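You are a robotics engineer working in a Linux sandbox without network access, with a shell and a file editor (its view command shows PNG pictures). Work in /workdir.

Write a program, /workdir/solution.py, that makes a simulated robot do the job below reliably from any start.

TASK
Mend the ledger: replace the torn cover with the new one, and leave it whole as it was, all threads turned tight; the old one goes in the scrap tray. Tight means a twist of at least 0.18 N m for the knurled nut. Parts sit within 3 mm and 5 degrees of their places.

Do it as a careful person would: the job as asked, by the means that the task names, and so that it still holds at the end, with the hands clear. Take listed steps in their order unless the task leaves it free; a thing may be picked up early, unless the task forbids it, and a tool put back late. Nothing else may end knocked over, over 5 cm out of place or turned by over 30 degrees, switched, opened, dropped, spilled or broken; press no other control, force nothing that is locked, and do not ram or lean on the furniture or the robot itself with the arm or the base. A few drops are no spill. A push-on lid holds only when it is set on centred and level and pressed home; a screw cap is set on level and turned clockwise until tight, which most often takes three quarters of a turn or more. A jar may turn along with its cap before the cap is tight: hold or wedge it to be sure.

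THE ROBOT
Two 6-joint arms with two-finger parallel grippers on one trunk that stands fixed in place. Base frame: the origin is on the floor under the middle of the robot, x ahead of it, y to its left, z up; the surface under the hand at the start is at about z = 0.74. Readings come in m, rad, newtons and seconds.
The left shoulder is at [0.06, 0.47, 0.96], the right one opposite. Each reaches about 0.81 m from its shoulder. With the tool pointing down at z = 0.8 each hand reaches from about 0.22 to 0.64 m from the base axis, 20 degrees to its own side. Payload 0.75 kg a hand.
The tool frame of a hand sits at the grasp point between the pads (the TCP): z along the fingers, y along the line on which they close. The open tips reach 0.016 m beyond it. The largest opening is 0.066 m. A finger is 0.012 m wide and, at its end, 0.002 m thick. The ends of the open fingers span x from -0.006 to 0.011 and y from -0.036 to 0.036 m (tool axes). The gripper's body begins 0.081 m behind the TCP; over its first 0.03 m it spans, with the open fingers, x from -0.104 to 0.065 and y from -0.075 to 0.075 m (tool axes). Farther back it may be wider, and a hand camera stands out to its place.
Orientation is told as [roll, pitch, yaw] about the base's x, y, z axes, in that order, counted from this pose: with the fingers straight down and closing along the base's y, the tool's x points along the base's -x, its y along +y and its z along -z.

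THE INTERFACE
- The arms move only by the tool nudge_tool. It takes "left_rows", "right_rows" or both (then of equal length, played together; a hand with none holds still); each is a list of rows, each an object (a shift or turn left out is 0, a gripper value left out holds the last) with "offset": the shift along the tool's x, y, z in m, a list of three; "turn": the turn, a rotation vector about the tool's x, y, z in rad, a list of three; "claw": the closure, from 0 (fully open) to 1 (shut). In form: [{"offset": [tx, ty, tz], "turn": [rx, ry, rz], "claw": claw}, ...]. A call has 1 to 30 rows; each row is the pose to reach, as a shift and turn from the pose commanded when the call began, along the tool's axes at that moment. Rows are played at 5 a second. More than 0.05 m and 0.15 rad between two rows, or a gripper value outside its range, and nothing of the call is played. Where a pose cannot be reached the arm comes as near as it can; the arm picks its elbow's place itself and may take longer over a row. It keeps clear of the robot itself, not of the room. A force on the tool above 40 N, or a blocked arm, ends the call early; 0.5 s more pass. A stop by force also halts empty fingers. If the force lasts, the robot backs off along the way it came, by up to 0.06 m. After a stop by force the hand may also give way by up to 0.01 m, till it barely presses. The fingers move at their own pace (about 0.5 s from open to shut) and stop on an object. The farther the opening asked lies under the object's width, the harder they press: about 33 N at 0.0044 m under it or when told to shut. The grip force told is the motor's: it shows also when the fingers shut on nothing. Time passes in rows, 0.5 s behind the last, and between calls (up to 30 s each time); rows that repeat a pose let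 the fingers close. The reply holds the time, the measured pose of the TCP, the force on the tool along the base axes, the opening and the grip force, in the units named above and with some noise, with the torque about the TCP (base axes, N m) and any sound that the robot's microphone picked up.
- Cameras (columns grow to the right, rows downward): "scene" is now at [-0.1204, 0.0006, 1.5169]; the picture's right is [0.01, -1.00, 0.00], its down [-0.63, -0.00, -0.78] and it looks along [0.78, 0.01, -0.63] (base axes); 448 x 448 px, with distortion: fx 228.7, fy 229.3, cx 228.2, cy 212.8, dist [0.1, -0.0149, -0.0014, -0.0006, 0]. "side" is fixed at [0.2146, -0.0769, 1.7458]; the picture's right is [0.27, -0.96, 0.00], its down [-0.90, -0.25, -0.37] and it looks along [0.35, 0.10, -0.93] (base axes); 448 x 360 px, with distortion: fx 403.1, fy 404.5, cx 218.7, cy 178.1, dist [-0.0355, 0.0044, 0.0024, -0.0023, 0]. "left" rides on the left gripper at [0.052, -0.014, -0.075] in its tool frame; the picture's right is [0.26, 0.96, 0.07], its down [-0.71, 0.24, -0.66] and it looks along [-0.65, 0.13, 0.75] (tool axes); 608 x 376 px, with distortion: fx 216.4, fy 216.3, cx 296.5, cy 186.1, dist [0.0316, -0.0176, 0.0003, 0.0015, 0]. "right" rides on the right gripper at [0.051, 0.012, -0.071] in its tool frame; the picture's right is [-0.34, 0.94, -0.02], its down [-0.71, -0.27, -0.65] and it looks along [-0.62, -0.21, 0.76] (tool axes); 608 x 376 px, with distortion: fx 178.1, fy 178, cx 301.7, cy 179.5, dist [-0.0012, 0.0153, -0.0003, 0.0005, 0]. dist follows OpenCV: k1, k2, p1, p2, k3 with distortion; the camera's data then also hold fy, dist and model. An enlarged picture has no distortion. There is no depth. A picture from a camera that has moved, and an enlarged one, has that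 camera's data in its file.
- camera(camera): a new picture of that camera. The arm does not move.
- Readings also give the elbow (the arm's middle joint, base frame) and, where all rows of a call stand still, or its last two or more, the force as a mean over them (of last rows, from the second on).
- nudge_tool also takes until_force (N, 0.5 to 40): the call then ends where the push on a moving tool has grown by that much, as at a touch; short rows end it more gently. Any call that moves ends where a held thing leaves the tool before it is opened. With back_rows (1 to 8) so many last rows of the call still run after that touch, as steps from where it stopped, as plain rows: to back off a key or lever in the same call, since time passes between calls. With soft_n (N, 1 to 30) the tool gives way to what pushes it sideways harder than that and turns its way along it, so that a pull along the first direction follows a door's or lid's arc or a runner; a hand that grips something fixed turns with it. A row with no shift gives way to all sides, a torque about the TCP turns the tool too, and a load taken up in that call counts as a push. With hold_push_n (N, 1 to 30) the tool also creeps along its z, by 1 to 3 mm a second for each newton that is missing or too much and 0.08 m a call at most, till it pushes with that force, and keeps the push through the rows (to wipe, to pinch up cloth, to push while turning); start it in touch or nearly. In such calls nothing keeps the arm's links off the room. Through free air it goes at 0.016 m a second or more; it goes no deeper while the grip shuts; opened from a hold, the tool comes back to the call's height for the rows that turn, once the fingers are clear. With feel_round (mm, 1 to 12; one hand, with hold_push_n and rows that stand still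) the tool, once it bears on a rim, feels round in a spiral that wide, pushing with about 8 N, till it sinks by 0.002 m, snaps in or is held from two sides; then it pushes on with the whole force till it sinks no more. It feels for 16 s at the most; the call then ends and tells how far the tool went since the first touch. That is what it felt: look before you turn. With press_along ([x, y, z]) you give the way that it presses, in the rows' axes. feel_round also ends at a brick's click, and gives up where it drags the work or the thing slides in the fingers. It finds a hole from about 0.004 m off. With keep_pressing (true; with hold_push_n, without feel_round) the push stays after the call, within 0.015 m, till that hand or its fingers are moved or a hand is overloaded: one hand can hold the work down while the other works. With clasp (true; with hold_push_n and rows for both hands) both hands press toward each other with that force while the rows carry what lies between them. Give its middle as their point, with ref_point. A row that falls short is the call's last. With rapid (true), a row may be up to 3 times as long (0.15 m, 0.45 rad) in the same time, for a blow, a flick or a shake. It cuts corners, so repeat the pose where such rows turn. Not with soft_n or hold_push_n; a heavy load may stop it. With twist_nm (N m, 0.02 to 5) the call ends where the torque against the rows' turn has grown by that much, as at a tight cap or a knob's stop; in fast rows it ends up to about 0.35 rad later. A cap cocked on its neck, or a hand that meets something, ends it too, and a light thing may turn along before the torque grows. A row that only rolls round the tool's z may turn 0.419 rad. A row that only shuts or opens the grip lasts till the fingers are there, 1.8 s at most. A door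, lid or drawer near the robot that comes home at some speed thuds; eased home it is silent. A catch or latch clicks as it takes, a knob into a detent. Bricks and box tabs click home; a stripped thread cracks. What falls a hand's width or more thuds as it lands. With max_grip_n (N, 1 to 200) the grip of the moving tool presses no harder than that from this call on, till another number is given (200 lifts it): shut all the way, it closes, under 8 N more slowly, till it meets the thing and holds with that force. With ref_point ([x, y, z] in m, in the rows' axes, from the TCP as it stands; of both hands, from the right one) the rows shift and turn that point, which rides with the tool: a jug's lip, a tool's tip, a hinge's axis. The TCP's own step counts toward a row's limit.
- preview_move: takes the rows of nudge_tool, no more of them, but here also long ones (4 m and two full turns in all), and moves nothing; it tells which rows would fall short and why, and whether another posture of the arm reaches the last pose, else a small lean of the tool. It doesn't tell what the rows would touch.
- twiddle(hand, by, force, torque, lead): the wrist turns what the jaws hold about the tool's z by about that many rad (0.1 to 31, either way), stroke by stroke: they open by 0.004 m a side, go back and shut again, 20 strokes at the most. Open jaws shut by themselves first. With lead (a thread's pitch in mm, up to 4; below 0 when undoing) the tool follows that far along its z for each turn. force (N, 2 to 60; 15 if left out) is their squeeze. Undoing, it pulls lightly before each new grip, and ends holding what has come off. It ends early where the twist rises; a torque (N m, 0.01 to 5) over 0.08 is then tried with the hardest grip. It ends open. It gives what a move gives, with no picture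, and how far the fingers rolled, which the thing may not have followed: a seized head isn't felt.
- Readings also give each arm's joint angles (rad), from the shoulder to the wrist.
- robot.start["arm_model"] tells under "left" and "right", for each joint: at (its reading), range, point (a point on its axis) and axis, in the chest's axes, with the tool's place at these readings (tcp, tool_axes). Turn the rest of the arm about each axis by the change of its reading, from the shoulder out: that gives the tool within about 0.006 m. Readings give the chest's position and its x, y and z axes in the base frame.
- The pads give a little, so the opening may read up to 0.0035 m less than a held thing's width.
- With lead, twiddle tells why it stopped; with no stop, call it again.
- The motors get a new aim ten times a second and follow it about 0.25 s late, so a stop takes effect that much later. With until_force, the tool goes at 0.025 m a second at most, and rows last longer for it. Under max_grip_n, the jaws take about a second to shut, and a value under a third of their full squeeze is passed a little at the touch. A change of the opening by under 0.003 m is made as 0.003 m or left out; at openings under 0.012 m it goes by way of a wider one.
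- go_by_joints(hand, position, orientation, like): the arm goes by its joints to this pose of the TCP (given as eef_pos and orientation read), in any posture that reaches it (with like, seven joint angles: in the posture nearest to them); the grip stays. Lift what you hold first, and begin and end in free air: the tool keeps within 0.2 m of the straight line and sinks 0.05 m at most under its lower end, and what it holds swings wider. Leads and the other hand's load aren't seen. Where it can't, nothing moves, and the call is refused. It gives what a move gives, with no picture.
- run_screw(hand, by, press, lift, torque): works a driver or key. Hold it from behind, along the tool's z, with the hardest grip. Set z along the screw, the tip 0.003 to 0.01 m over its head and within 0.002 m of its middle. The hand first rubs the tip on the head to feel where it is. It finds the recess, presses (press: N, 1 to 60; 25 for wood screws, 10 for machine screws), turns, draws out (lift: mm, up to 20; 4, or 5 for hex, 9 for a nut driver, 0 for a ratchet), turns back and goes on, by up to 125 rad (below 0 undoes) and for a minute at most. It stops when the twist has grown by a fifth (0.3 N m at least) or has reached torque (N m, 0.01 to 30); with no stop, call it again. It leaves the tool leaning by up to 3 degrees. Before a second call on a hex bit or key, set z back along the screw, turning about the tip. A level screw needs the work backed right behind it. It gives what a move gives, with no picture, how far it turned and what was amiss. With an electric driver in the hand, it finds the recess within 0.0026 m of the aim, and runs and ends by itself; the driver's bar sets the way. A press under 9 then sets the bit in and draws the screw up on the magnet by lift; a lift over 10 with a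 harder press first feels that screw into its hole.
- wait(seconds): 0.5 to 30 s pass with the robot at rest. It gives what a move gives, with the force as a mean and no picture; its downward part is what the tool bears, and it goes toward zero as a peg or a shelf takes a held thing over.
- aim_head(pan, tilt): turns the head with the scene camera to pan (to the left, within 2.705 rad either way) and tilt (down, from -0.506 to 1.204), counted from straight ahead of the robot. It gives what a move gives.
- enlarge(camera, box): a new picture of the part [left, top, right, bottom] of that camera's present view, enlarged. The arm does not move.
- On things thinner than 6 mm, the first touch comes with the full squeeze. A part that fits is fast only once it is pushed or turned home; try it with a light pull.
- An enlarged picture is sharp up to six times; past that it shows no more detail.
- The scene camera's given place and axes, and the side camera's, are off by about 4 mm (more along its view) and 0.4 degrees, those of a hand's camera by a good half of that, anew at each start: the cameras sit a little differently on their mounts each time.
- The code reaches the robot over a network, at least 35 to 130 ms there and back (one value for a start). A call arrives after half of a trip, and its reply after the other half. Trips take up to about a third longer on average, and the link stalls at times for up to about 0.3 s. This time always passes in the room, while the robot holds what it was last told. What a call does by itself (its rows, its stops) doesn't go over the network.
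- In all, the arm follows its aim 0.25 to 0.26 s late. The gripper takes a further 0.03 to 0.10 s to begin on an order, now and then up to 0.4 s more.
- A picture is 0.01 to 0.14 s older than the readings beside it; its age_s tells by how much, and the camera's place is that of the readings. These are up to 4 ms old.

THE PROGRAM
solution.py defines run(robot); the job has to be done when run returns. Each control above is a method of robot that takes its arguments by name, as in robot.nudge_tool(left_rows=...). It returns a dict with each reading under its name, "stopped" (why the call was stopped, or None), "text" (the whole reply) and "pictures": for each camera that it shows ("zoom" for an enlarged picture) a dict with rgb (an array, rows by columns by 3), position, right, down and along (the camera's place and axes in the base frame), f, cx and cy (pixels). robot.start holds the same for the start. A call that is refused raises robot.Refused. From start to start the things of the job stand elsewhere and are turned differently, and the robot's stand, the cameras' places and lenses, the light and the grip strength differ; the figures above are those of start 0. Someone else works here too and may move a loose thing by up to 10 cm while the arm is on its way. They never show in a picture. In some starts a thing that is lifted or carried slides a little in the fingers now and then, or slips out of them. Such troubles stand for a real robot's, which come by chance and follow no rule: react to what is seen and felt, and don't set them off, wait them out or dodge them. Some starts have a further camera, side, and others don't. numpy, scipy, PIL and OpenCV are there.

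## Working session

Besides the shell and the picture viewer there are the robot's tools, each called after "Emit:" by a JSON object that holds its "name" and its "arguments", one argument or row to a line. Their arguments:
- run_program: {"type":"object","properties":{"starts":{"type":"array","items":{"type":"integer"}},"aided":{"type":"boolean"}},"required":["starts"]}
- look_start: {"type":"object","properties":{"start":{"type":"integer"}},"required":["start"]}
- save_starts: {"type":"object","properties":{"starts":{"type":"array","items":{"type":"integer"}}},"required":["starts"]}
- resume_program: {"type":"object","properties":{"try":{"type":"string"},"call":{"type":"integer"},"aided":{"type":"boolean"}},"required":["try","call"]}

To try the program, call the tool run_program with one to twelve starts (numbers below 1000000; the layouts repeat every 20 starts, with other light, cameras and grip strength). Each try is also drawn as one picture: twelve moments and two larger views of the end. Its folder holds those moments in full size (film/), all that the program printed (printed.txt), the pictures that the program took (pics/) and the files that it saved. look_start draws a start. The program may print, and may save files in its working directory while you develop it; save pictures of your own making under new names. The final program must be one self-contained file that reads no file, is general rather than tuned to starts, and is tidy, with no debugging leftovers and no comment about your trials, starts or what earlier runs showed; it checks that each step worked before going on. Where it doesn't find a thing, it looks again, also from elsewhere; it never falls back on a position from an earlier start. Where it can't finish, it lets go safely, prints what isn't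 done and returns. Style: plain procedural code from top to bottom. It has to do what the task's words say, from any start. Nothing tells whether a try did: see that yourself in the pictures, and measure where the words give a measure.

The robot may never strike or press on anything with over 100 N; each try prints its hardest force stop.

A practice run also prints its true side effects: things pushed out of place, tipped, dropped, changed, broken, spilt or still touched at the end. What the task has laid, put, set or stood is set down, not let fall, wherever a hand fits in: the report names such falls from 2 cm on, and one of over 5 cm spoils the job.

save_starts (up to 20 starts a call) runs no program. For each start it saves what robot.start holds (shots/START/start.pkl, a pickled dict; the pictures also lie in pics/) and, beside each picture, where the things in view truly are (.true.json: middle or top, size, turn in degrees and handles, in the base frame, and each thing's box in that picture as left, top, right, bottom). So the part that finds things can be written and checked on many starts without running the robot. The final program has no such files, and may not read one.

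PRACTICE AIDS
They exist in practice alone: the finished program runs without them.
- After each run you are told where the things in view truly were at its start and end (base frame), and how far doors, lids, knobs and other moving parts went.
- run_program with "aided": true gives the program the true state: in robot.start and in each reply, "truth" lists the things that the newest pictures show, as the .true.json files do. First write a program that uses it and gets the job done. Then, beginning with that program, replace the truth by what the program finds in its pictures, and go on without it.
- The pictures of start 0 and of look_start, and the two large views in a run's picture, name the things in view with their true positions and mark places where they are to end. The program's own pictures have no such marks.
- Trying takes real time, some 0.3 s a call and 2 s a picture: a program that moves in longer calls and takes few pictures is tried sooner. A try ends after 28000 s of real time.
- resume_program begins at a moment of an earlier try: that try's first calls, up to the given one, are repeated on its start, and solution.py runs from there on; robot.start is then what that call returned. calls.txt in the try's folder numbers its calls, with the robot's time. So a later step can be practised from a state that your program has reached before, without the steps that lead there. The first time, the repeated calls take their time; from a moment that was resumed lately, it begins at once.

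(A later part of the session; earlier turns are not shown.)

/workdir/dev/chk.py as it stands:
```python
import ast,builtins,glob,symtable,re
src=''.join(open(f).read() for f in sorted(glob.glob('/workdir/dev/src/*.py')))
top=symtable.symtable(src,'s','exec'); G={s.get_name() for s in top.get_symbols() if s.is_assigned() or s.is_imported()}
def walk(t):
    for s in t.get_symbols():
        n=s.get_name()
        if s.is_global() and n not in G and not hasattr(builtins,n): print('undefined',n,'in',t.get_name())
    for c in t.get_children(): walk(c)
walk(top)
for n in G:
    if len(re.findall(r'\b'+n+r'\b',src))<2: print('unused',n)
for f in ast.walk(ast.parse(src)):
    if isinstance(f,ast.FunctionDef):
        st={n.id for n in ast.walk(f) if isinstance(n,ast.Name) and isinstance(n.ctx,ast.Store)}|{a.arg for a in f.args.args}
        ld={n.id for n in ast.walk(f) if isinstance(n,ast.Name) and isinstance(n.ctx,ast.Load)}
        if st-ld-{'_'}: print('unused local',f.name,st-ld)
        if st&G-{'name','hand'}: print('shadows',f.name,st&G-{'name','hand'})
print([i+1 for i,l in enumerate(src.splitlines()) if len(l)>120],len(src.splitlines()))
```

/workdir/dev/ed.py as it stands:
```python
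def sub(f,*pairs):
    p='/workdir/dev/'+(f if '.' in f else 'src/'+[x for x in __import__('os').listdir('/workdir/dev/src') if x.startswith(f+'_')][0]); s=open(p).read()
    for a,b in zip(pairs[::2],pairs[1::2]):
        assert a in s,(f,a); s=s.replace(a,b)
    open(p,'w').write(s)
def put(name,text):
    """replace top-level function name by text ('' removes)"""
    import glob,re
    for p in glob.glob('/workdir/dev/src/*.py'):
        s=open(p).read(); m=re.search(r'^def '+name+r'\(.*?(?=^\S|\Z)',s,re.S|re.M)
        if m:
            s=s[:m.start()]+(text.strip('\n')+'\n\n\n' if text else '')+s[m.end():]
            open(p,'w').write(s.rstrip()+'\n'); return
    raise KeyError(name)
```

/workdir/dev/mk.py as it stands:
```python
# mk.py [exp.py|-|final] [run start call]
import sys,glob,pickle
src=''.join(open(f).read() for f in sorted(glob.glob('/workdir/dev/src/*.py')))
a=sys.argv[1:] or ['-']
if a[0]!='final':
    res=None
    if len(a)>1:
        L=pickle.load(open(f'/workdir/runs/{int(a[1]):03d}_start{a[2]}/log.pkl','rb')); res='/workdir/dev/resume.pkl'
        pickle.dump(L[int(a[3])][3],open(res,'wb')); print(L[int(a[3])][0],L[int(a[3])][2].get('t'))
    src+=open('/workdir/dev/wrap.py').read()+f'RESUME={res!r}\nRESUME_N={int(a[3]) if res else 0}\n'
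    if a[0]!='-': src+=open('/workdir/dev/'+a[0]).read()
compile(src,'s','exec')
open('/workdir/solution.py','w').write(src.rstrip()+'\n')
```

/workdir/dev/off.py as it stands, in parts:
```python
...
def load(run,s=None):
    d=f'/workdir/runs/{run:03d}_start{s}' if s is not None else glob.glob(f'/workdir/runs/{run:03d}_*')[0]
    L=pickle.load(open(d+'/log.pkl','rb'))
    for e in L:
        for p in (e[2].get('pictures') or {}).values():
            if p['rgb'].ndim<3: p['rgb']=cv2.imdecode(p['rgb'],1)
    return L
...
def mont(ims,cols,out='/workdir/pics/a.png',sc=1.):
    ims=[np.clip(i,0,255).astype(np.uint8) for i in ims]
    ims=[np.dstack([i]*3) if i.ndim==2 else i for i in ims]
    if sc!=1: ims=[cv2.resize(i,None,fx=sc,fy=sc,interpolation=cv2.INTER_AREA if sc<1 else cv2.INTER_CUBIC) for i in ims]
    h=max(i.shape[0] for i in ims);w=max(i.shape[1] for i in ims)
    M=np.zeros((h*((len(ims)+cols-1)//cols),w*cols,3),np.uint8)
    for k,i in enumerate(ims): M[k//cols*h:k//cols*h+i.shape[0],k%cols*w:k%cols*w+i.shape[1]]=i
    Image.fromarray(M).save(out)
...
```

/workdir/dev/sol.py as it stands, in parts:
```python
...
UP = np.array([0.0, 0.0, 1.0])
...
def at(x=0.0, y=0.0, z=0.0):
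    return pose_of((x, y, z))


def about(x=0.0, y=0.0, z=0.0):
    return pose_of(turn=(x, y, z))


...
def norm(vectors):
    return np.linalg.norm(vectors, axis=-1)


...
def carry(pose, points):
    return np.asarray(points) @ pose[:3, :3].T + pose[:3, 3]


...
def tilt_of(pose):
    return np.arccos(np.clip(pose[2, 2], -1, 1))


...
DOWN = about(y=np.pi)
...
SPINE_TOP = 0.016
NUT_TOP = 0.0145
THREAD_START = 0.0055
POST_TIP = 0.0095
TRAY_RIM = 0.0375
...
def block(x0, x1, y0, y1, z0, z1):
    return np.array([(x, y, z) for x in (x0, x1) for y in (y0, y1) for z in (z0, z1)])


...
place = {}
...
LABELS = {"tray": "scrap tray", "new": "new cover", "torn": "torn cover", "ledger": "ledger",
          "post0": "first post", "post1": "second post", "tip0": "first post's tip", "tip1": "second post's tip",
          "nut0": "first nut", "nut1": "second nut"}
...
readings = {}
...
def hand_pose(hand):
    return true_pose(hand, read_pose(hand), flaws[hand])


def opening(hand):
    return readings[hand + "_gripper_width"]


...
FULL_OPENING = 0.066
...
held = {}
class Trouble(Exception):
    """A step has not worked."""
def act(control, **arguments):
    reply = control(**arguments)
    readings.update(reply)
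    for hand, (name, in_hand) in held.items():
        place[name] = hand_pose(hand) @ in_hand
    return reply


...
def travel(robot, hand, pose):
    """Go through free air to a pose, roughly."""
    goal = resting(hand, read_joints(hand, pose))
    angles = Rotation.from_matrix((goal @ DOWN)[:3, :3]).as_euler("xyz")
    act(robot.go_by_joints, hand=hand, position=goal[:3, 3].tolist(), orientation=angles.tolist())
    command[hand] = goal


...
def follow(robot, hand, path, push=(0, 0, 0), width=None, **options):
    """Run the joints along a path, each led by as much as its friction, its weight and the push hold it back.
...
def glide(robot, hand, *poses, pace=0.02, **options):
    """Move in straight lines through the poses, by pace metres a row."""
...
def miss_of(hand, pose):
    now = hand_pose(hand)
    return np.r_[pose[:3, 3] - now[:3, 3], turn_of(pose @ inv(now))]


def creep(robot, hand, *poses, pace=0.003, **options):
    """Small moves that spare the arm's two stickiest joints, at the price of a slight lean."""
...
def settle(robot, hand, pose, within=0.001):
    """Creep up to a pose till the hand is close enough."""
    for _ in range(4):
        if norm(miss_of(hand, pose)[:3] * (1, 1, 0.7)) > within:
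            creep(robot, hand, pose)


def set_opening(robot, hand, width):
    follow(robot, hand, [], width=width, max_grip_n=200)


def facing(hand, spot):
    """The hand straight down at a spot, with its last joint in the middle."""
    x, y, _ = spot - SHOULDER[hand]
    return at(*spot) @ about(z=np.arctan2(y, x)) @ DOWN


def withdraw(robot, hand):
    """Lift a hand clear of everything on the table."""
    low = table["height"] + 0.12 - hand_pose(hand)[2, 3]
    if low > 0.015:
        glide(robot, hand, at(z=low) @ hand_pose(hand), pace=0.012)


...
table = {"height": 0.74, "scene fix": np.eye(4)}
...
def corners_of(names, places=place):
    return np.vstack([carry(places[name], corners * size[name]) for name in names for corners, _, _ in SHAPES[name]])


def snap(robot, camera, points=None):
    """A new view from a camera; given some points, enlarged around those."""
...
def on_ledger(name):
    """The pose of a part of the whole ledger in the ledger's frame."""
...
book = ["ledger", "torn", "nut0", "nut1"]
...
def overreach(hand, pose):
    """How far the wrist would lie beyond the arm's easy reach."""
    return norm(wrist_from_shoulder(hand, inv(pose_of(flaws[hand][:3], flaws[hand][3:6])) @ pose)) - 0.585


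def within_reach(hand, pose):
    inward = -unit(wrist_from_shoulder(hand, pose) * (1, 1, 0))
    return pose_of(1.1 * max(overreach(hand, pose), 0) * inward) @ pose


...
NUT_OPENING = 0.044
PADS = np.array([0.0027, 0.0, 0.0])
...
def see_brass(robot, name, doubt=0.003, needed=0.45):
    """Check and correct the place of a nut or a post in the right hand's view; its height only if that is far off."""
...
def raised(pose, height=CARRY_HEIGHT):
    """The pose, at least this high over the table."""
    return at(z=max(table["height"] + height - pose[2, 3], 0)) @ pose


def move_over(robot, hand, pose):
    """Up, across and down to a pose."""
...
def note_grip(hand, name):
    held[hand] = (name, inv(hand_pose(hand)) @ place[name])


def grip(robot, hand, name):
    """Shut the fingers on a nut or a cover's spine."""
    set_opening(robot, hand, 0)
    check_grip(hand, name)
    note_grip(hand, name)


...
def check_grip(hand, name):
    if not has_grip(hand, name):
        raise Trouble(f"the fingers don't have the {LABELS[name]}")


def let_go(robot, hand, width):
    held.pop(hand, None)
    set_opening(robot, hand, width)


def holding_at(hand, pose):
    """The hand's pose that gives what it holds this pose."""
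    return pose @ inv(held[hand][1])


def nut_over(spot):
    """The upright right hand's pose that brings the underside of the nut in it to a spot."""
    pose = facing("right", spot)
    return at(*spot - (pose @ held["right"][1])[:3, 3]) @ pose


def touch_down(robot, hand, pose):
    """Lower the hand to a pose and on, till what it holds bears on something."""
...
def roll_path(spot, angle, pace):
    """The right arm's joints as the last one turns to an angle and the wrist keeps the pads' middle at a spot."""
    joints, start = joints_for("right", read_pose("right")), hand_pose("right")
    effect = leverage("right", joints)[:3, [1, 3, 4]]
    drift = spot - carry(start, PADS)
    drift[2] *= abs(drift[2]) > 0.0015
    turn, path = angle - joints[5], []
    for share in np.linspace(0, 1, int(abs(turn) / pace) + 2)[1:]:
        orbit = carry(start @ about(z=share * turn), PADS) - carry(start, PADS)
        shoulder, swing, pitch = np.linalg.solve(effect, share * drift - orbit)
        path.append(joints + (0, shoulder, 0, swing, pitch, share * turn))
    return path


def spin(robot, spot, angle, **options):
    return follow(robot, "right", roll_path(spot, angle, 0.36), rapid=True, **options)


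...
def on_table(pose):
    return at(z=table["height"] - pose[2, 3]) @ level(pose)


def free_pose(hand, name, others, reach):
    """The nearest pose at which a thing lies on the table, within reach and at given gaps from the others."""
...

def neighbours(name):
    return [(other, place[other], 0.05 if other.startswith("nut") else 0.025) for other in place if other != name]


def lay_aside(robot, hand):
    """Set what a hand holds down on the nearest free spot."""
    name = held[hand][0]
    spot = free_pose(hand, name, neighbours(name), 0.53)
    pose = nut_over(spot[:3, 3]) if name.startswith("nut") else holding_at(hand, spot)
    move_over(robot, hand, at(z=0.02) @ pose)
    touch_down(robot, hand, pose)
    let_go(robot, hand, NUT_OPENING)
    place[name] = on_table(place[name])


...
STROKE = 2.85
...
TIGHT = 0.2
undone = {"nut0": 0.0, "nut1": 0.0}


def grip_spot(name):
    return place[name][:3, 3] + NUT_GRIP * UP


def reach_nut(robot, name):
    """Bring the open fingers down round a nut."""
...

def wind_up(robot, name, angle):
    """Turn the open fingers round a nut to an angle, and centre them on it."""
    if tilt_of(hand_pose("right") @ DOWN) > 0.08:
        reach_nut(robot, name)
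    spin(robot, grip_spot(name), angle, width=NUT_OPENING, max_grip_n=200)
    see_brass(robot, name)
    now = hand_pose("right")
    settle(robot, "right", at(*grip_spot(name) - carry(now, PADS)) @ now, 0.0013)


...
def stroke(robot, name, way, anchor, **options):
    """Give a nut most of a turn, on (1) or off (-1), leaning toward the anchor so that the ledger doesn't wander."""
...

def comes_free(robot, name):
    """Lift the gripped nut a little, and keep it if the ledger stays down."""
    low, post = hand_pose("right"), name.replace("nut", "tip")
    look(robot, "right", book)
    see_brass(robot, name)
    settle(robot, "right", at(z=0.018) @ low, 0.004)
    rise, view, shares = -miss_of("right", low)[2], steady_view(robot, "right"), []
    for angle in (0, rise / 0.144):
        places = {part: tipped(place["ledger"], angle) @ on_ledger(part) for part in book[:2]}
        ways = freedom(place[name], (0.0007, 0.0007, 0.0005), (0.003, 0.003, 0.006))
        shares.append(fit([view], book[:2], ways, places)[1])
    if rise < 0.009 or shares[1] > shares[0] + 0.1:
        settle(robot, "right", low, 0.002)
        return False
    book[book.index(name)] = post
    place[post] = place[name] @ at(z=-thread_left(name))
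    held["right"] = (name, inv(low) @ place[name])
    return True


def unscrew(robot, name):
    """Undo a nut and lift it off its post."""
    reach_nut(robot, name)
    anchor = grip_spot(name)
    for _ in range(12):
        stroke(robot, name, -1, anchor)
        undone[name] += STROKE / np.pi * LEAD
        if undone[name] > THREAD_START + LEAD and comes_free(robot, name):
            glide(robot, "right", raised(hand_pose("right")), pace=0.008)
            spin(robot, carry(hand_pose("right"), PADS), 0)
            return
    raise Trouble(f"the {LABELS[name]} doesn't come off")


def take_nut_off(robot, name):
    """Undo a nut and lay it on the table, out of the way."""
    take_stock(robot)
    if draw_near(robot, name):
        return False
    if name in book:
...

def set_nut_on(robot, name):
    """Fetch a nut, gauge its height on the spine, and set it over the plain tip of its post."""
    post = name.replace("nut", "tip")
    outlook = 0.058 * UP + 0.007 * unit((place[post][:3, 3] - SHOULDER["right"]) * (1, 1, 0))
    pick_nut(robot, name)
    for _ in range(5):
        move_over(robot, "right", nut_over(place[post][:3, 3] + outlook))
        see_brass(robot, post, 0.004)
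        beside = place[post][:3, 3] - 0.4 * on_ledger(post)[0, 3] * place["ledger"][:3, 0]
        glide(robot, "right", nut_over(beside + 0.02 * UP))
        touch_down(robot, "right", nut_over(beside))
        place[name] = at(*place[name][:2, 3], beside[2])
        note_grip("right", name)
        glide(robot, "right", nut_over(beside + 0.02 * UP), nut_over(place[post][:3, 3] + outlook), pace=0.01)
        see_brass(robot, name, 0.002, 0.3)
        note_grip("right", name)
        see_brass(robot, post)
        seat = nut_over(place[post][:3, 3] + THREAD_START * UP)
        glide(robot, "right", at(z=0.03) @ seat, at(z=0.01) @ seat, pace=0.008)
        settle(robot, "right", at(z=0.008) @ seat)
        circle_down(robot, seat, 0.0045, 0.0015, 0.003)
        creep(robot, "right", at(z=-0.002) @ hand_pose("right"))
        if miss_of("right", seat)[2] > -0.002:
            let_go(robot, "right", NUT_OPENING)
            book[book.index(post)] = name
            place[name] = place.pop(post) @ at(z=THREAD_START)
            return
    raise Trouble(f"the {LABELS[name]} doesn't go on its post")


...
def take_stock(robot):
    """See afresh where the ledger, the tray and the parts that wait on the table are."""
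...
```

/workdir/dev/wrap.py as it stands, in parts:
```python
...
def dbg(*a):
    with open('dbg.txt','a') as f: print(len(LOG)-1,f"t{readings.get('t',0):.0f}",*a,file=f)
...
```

```bash
cd /workdir/dev; cat > e.py <<'E'
from ed import *
sub('h','''    """The right arm's joints as the last one turns to an angle and the wrist keeps the pads' middle at a spot."""
''','''    """The right arm's joints as the last one turns to an angle and the wrist keeps the nut's axis at a spot."""
    pivot = held["right"][1][:3, 3] if "right" in held else PADS
''','''spot - carry(start, PADS)''','''spot - carry(start, pivot)''','''about(z=share * turn), PADS) - carry(start, PADS)''','''about(z=share * turn), pivot) - carry(start, pivot)''')
sub('j','''spin(robot, carry(hand_pose("right"), PADS), 0)''','''spin(robot, place[name][:3, 3], 0)''',
'''def set_nut_on(''','''def thread_catches(robot, name):
    """Turn the held nut on a little while it bears on its post, and try it with a light pull."""
    follow(robot, "right", roll_path(place[name][:3, 3], 2.0, 0.12), push=-2 * UP)
    low = hand_pose("right")
    creep(robot, "right", at(z=0.007) @ low)
    check_grip("right", name)
    return miss_of("right", low)[2] > -0.004


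def set_nut_on(''','''if miss_of("right", seat)[2] > -0.002:''','''if miss_of("right", seat)[2] > -0.0028 and thread_catches(robot, name):''',
'''        for _ in range(5):
            if stroke(''','''        for _ in range(4):
            if stroke(''')
E
python e.py; grep -n "STEP put_nut_on" ../runs/031_start14/dbg.txt | head -2;  grep -n "STEP put_nut_on" ../runs/031_start7/dbg.txt
cat > x8.py <<'E'
def thread_catches(robot, name):
    z=lambda: round((place[name][2,3]-place[name.replace('nut','tip')][2,3])*1e3,1)
    z0=z()
    follow(robot, "right", roll_path(place[name][:3, 3], 2.0, 0.12), push=-2 * UP)
    low = hand_pose("right"); dbg('RES turn',z0,z(),readings['right_ft_force'],readings['right_moment'])
    for d in (.005,.007,.007,.009,.012,.018):
        creep(robot, "right", at(z=d) @ low); a=-miss_of("right", low)[2]; f=readings['right_ft_force'][2]
        creep(robot, "right", at(z=d) @ low); b=-miss_of("right", low)[2]
        dbg('RES pull',d,round(a*1e3,1),round(b*1e3,1),f,readings['right_ft_force'][2],opening('right'),[(t['centre'][2],t.get('tilt')) for t in TRUTH['t'] if t['name'] in('back board','knurled nut')])
        settle(robot,'right',low)
    return True
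def experiment(robot):
    for name in ('nut0','nut1'):
        take_stock(robot); set_nut_on(robot,name); reach_nut(robot,name); wind_up(robot,name,-STROKE)
        low=hand_pose('right'); o=[]
        for k in range(8):
            creep(robot, "right", at(z=.007) @ low); o.append(-miss_of("right", low)[2]); creep(robot,'right',low); low=hand_pose('right')
        dbg('RES free',np.round(o,4)*1e3)
E
python mk.py x8.py 31 7 $(grep "STEP put_nut_on" ../runs/031_start7/dbg.txt | head -1 | cut -d' ' -f1)
```

```text
360:447 t619 STEP put_nut_on nut0
393:653 t920 STEP put_nut_on nut1
205:348 t478 STEP put_nut_on nut0
254:513 t723 STEP put_nut_on nut1
nudge_tool 477.9
```

Emit:
{"name": "resume_program", "arguments": {
  "try": "031_start7",
  "call": 348,
  "aided": true
}}

```text
start 7: the program ran to its end; ended at 750 s after 213 calls; force stops 0; side effects: none; picture: runs/032_start7/film.png
truly, at the start (base frame, m): back board middle [0.436, -0.129, 0.759], turned -78.0 degrees; page section middle [0.437, -0.131, 0.739], turned -78.0 degrees; page section middle [0.437, -0.131, 0.748], turned -78.0 degrees; page section middle [0.437, -0.131, 0.757], turned -78.0 degrees; new cover middle [0.456, -0.306, 0.738], turned -81.0 degrees; knurled nut middle [0.387, -0.206, 0.787], turned -146.0 degrees; knurled nut middle [0.512, -0.179, 0.786], turned 20.0 degrees; torn cover middle [0.436, -0.129, 0.77], turned -78.0 degrees; scrap tray top [0.489, 0.216, 0.734], turned -89.0 degrees; scrap tray middle [0.489, 0.216, 0.746], turned -89.0 degrees; guide card middle [0.414, 0.466, 0.786], turned -93.0 degrees
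truly, at the end (base frame, m): back board middle [0.431, -0.134, 0.759], turned -80.0 degrees; page section middle [0.432, -0.136, 0.739], turned -80.0 degrees; page section middle [0.432, -0.136, 0.748], turned -80.0 degrees; new cover middle [0.431, -0.134, 0.77], turned -80.0 degrees; knurled nut middle [0.38, -0.21, 0.792], turned 31.0 degrees; knurled nut middle [0.506, -0.187, 0.792], turned -157.0 degrees; torn cover middle [0.489, 0.2, 0.742], turned 91.0 degrees; scrap tray top [0.489, 0.216, 0.734], turned -89.0 degrees; guide card middle [0.416, 0.504, 0.786], turned -93.0 degrees; guide card middle [0.419, 0.542, 0.786], turned -93.0 degrees; guide card middle [0.414, 0.466, 0.786], turned -93.0 degrees; leaflet middle [0.782, -0.236, 0.863], turned -91.0 degrees; guide card middle [0.421, 0.579, 0.786], turned -93.0 degrees; guide card middle [0.423, 0.617, 0.786], turned -93.0 degrees; guide card middle [0.426, 0.655, 0.786], turned -93.0 degrees; guide stand middle [0.421, 0.579, 0.744], turned -93.0 degrees
```

```bash
cd /workdir/dev; grep -E "RES|TROU|EXC|STOP" ../runs/032_*/dbg.txt | cut -c1-200
```

```text
389 t530 RES turn 5.6 5.6 [-2.5, -1.9, -2.1] [0.29, -0.46, 0.15]
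391 t533 RES pull 0.005 0.2 0.4 -12.0 -11.3 0.0262 [(0.759, 0), (0.792, 0), (0.738, 0)]
397 t540 RES pull 0.007 0.5 0.5 -13.2 -12.1 0.0262 [(0.759, 0), (0.792, 0), (0.738, 0)]
403 t546 RES pull 0.007 0.5 0.3 -12.5 -13.1 0.0262 [(0.759, 0), (0.792, 0), (0.738, 0)]
409 t553 RES pull 0.009 0.7 0.8 -15.5 -13.6 0.0262 [(0.759, 0), (0.792, 0), (0.738, 0)]
415 t561 RES pull 0.012 3.7 3.1 -14.0 -14.3 0.0262 [(0.761, 1), (0.794, 1), (0.738, 0)]
421 t569 RES pull 0.018 8.2 9.0 -16.3 -13.5 0.0262 [(0.764, 3), (0.8, 3), (0.738, 0)]
458 t616 RES free [5.2 5.2 6.2 5.5 4.9 6.8 4.8 5. ]
498 t671 RES turn 6.0 5.7 [2.6, 0.3, -0.1] [0.16, 0.02, 0.13]
500 t674 RES pull 0.005 0.2 0.2 -9.0 -7.3 0.0265 [(0.759, 0), (0.792, 0), (0.792, 0)]
502 t676 RES pull 0.007 0.6 0.6 -10.4 -10.6 0.0265 [(0.759, 0), (0.792, 0), (0.792, 0)]
508 t683 RES pull 0.007 0.5 0.5 -6.5 -9.7 0.0265 [(0.759, 0), (0.792, 0), (0.792, 0)]
514 t690 RES pull 0.009 0.5 0.5 -11.0 -9.0 0.0265 [(0.759, 0), (0.792, 0), (0.792, 0)]
520 t698 RES pull 0.012 0.6 0.7 -13.3 -11.7 0.0265 [(0.759, 0), (0.792, 0), (0.792, 0)]
525 t705 RES pull 0.018 2.2 3.0 -14.7 -13.9 0.0265 [(0.76, 1), (0.794, 1), (0.794, 1)]
561 t750 RES free [2.6 3.1 3.6 3.5 6.1 4.  4.9 4.8]
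```

```bash
cd /workdir/dev; cat > e.py <<'E'
from ed import *
put('thread_catches','')
put('comes_free','''
def is_fast(robot, name):
    """Try the gripped nut with a light pull, and ease off again if its thread holds it."""
    low = hand_pose("right")
    for _ in range(2):
        creep(robot, "right", at(z=0.008) @ low)
    check_grip("right", name)
    if miss_of("right", low)[2] < -0.0045:
        return False
    creep(robot, "right", low)
    return True
''')
put('unscrew','''
def unscrew(robot, name):
    """Undo a nut and lift it off its post."""
    reach_nut(robot, name)
    anchor = grip_spot(name)
    for _ in range(12):
        stroke(robot, name, -1, anchor)
        undone[name] += 1
        if undone[name] >= 8:
            see_brass(robot, name, 0.002, 0.3)
            note_grip("right", name)
            if not is_fast(robot, name):
                note_off(name)
                glide(robot, "right", raised(hand_pose("right")), pace=0.008)
                spin(robot, place[name][:3, 3], 0)
                return
            del held["right"]
    raise Trouble(f"the {LABELS[name]} doesn't come off")
''')
sub('j','''def grip_spot(''','''def note_off(name):
    """Count a nut as a loose thing, and its post's tip as part of the ledger."""
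    if name in book:
        book[book.index(name)] = TIP[name]
        place[TIP[name]] = place["ledger"] @ on_ledger(name)


def note_on(name):
    book[book.index(TIP[name])] = name
    del place[TIP[name]]


def grip_spot(''','undone = {"nut0": 0.0, "nut1": 0.0}','TIP = {"nut0": "tip0", "nut1": "tip1"}\nundone = {"nut0": 0, "nut1": 0}',
'''    post = name.replace("nut", "tip")
''','''    post = TIP[name]
''','''        if miss_of("right", seat)[2] > -0.0028 and thread_catches(robot, name):
            let_go(robot, "right", NUT_OPENING)
            book[book.index(post)] = name
            place[name] = place.pop(post) @ at(z=THREAD_START)
            return
''','''        if miss_of("right", seat)[2] > -0.003:
            follow(robot, "right", roll_path(place[name][:3, 3], 2.0, 0.12), push=-2 * UP)
            if is_fast(robot, name):
                let_go(robot, "right", NUT_OPENING)
                place[name] = place[post] @ at(z=THREAD_START)
                note_on(name)
                return
''','and set it over the plain tip of its post.','set it over the plain tip of its post and start it.',
'''def wind_up(''','''def pick_fallen_nut(robot, name):
    """Grip a nut across its rim however it lies, leaning toward its top so that it can be turned upright."""
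    middle = carry(place[name], NUT_MIDDLE)
    ahead = facing("right", middle) @ DOWN
    x, y, z = ahead[:3, :3].T @ place[name][:3, 2]
    ahead = ahead @ about(z=np.clip(np.arctan2(y, x), -2.9, 2.9) if z > -0.95 else 2.0)
    for lean in np.linspace(min(tilt_of(place[name]), 0.5), 0, 6):
        pose = ahead @ about(y=lean) @ DOWN @ at(*-PADS) @ at(z=-0.0115)
        if overreach("right", raised(pose @ at(z=-0.05))) < 0:
            break
    set_opening(robot, "right", NUT_OPENING)
    move_over(robot, "right", pose @ at(z=-0.05))
    glide(robot, "right", pose @ at(z=-0.025), pose @ at(z=-0.003), pace=0.008)
    settle(robot, "right", pose)
    grip(robot, "right", name)
    glide(robot, "right", raised(hand_pose("right"), 0.15), pace=0.008)
    travel(robot, "right", within_reach("right", facing("right", hand_pose("right")[:3, 3])))


def wind_up(''')
sub('b','NUT_TOP = 0.0145\n','NUT_TOP = 0.0145\nNUT_MIDDLE = np.array([0.0, 0.0, 0.0062])\n')
put('nut_over','''
def nut_over(spot):
    """The right hand's pose that brings the underside of the nut in it to a spot, as upright as may be."""
    lean = np.clip(tilt_of(DOWN @ held["right"][1]) - 0.2, 0, 0.8)
    pose = facing("right", spot) @ about(y=-lean)
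    return at(*spot - (pose @ held["right"][1])[:3, 3]) @ pose
''')
put('lay_aside','''
def lay_aside(robot, hand, gap=0.025):
    """Set what a hand holds down on the nearest free spot."""
    name, in_hand = held[hand]
    spot = free_pose(hand, name, neighbours(name, gap), 0.53)
    pose = nut_over(spot[:3, 3]) if name.startswith("nut") else holding_at(hand, spot)
    pose = at(z=table["height"] - corners_of([name], {name: pose @ in_hand})[:, 2].min()) @ pose
    move_over(robot, hand, at(z=0.02) @ pose)
    touch_down(robot, hand, pose)
    let_go(robot, hand, NUT_OPENING)
    place[name] = on_table(place[name])
''')
put('neighbours','''
def neighbours(name, gap=0.025):
    return [(other, place[other], 0.05 if other.startswith("nut") else gap) for other in place if other != name]
''')
E
python e.py; python chk.py
cat > x8.py <<'E'
def tnut(name):
    t=min([t for t in TRUTH['t'] if t['name']=='knurled nut'],key=lambda t:norm(np.array(t['centre'])-place[name][:3,3])); return np.array(t['centre']),t['yaw'],t.get('tilt')
def shots(robot,name):
    set_opening(robot,'right',FULL_OPENING)
    c=carry(place[name],NUT_MIDDLE)
    for a in (-2.1,2.1,0):
        move_over(robot,'right',facing('right',c+.05*UP)@about(z=a)); act(robot.wait,seconds=.5)
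        snap(robot,'right',c+block(-.035,.035,-.035,.035,0,0)); dbg('RES shot',c,*tnut(name))
def put(robot,name,lean,yaw):
    in_hand=held['right'][1]; spot=free_pose('right',name,neighbours(name,.15),.5)[:3,3]
    pose=facing('right',spot)@about(z=yaw)@about(y=-lean); pose=at(*spot-(pose@in_hand)[:3,3])@pose
    pose = at(z=table["height"] - corners_of([name], {name: pose @ in_hand})[:, 2].min()) @ pose
    move_over(robot,'right',at(z=.02)@pose); touch_down(robot,'right',pose); dbg('RES down',np.degrees(tilt_of(place[name])),*tnut(name)); let_go(robot,'right',NUT_OPENING); withdraw(robot,'right')
def experiment(robot):
    name='nut0'; take_stock(robot); reach_nut(robot,name); off=carry(place[name],(0,0,.0075))-tnut(name)[0]; shots(robot,name)
    def truly(tilt):
        a=place[name][:3,2]; dbg('RES lies',*tnut(name)); place[name]=at(*tnut(name)[0]+off)@about(z=np.arctan2(a[1],a[0]))@about(y=np.radians(tnut(name)[2]))@at(z=-.0075)
    c=carry(place[name],NUT_MIDDLE); pose=facing('right',c)@about(y=-.75)@at(*-PADS)@at(z=-.0125)
    set_opening(robot,'right',NUT_OPENING); move_over(robot,'right',at(z=.03)@pose); glide(robot,'right',at(z=.003)@pose,pace=.008); settle(robot,'right',pose); grip(robot,'right',name)
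    put(robot,name,.55,1.5); truly(90); shots(robot,name)
    c=carry(place[name],NUT_MIDDLE); place[name]=place[name]@at(*NUT_MIDDLE)@about(y=np.pi)@at(*-NUT_MIDDLE)
    pick_fallen_nut(robot,name); lay_aside(robot,'right',.15); withdraw(robot,'right'); truly(180); shots(robot,name)
    pick_fallen_nut(robot,name); put(robot,name,.8,0); truly(90); shots(robot,name)
    pick_fallen_nut(robot,name); put(robot,name,.8,0); truly(0); shots(robot,name)
E
python mk.py x8.py 31 7 348
```

```text
unused pick_fallen_nut
unused run
[] 1734
nudge_tool 477.9
```

Emit:
{"name": "resume_program", "arguments": {
  "try": "031_start7",
  "call": 348,
  "aided": true
}}

```text
start 7: the program ran to its end; ended at 534 s after 45 calls; force stops 1, the hardest at 46 N; side effects: none; picture: runs/033_start7/film.png
truly, at the start (base frame, m): back board middle [0.436, -0.129, 0.759], turned -78.0 degrees; page section middle [0.437, -0.131, 0.739], turned -78.0 degrees; page section middle [0.437, -0.131, 0.748], turned -78.0 degrees; page section middle [0.437, -0.131, 0.757], turned -78.0 degrees; new cover middle [0.456, -0.306, 0.738], turned -81.0 degrees; knurled nut middle [0.387, -0.206, 0.787], turned -146.0 degrees; knurled nut middle [0.512, -0.179, 0.786], turned 20.0 degrees; torn cover middle [0.436, -0.129, 0.77], turned -78.0 degrees; scrap tray top [0.489, 0.216, 0.734], turned -89.0 degrees; scrap tray middle [0.489, 0.216, 0.746], turned -89.0 degrees; guide card middle [0.414, 0.466, 0.786], turned -93.0 degrees
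truly, at the end (base frame, m): back board middle [0.435, -0.131, 0.759], turned -79.0 degrees; page section middle [0.436, -0.133, 0.739], turned -79.0 degrees; page section middle [0.436, -0.133, 0.748], turned -79.0 degrees; page section middle [0.436, -0.133, 0.757], turned -79.0 degrees; new cover middle [0.436, -0.132, 0.77], turned -79.0 degrees; knurled nut middle [0.46, -0.443, 0.738], turned 107.0 degrees; knurled nut middle [0.549, -0.452, 0.738], turned -81.0 degrees; torn cover middle [0.489, 0.2, 0.742], turned 91.0 degrees; scrap tray top [0.489, 0.216, 0.734], turned -89.0 degrees; guide card middle [0.416, 0.504, 0.786], turned -93.0 degrees; guide card middle [0.419, 0.542, 0.786], turned -93.0 degrees; guide card middle [0.414, 0.466, 0.786], turned -93.0 degrees; guide card middle [0.421, 0.579, 0.786], turned -93.0 degrees; guide card middle [0.423, 0.617, 0.786], turned -93.0 degrees; guide card middle [0.426, 0.655, 0.786], turned -93.0 degrees; guide stand middle [0.421, 0.579, 0.744], turned -93.0 degrees
Trouble('the right hand was stopped: stopped in row 5 (right hand): the force on the tool passed its limit at 46 N (the readings are from after the stop); the commanded pose is now the measured one')
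```

```bash
cd /workdir/dev; grep -E "RES|TROU|EXC|STOP" ../runs/033_*/dbg.txt | cut -c1-250; python - <<'E'
from lib import *
L=load(33,7)
mont([cv2.resize(list(e[2]['pictures'].values())[0]['rgb'],None,fx=.7,fy=.7,interpolation=cv2.INTER_AREA) for e in L if e[0]=='enlarge' and e[2]['who']=='snap'],3)
E
```

```text
378 t510 RES shot [ 0.4483 -0.4366  0.7436] [ 0.46  -0.443  0.738] 107.0 0
383 t518 RES shot [ 0.4483 -0.4366  0.7436] [ 0.46  -0.443  0.738] 107.0 0
388 t525 RES shot [ 0.4483 -0.4366  0.7436] [ 0.46  -0.443  0.738] 107.0 0
393 t533 STOP row 5 (right hand): the force on the tool passed its limit at 46 N (the readings are from after the stop).
393 t534 TROUBLE the right hand was stopped: stopped in row 5 (right hand): the force on the tool passed its limit at 46 N (the readings are from after the stop); the commanded pose is now the measured one glide
393 t534 EXC Trouble('the right hand was stopped: stopped in row 5 (right hand): the force on the tool passed its limit at 46 N (the readings are from after the stop); the commanded pose is now the measured one') [('experiment', "set_opening(robot,'r
```

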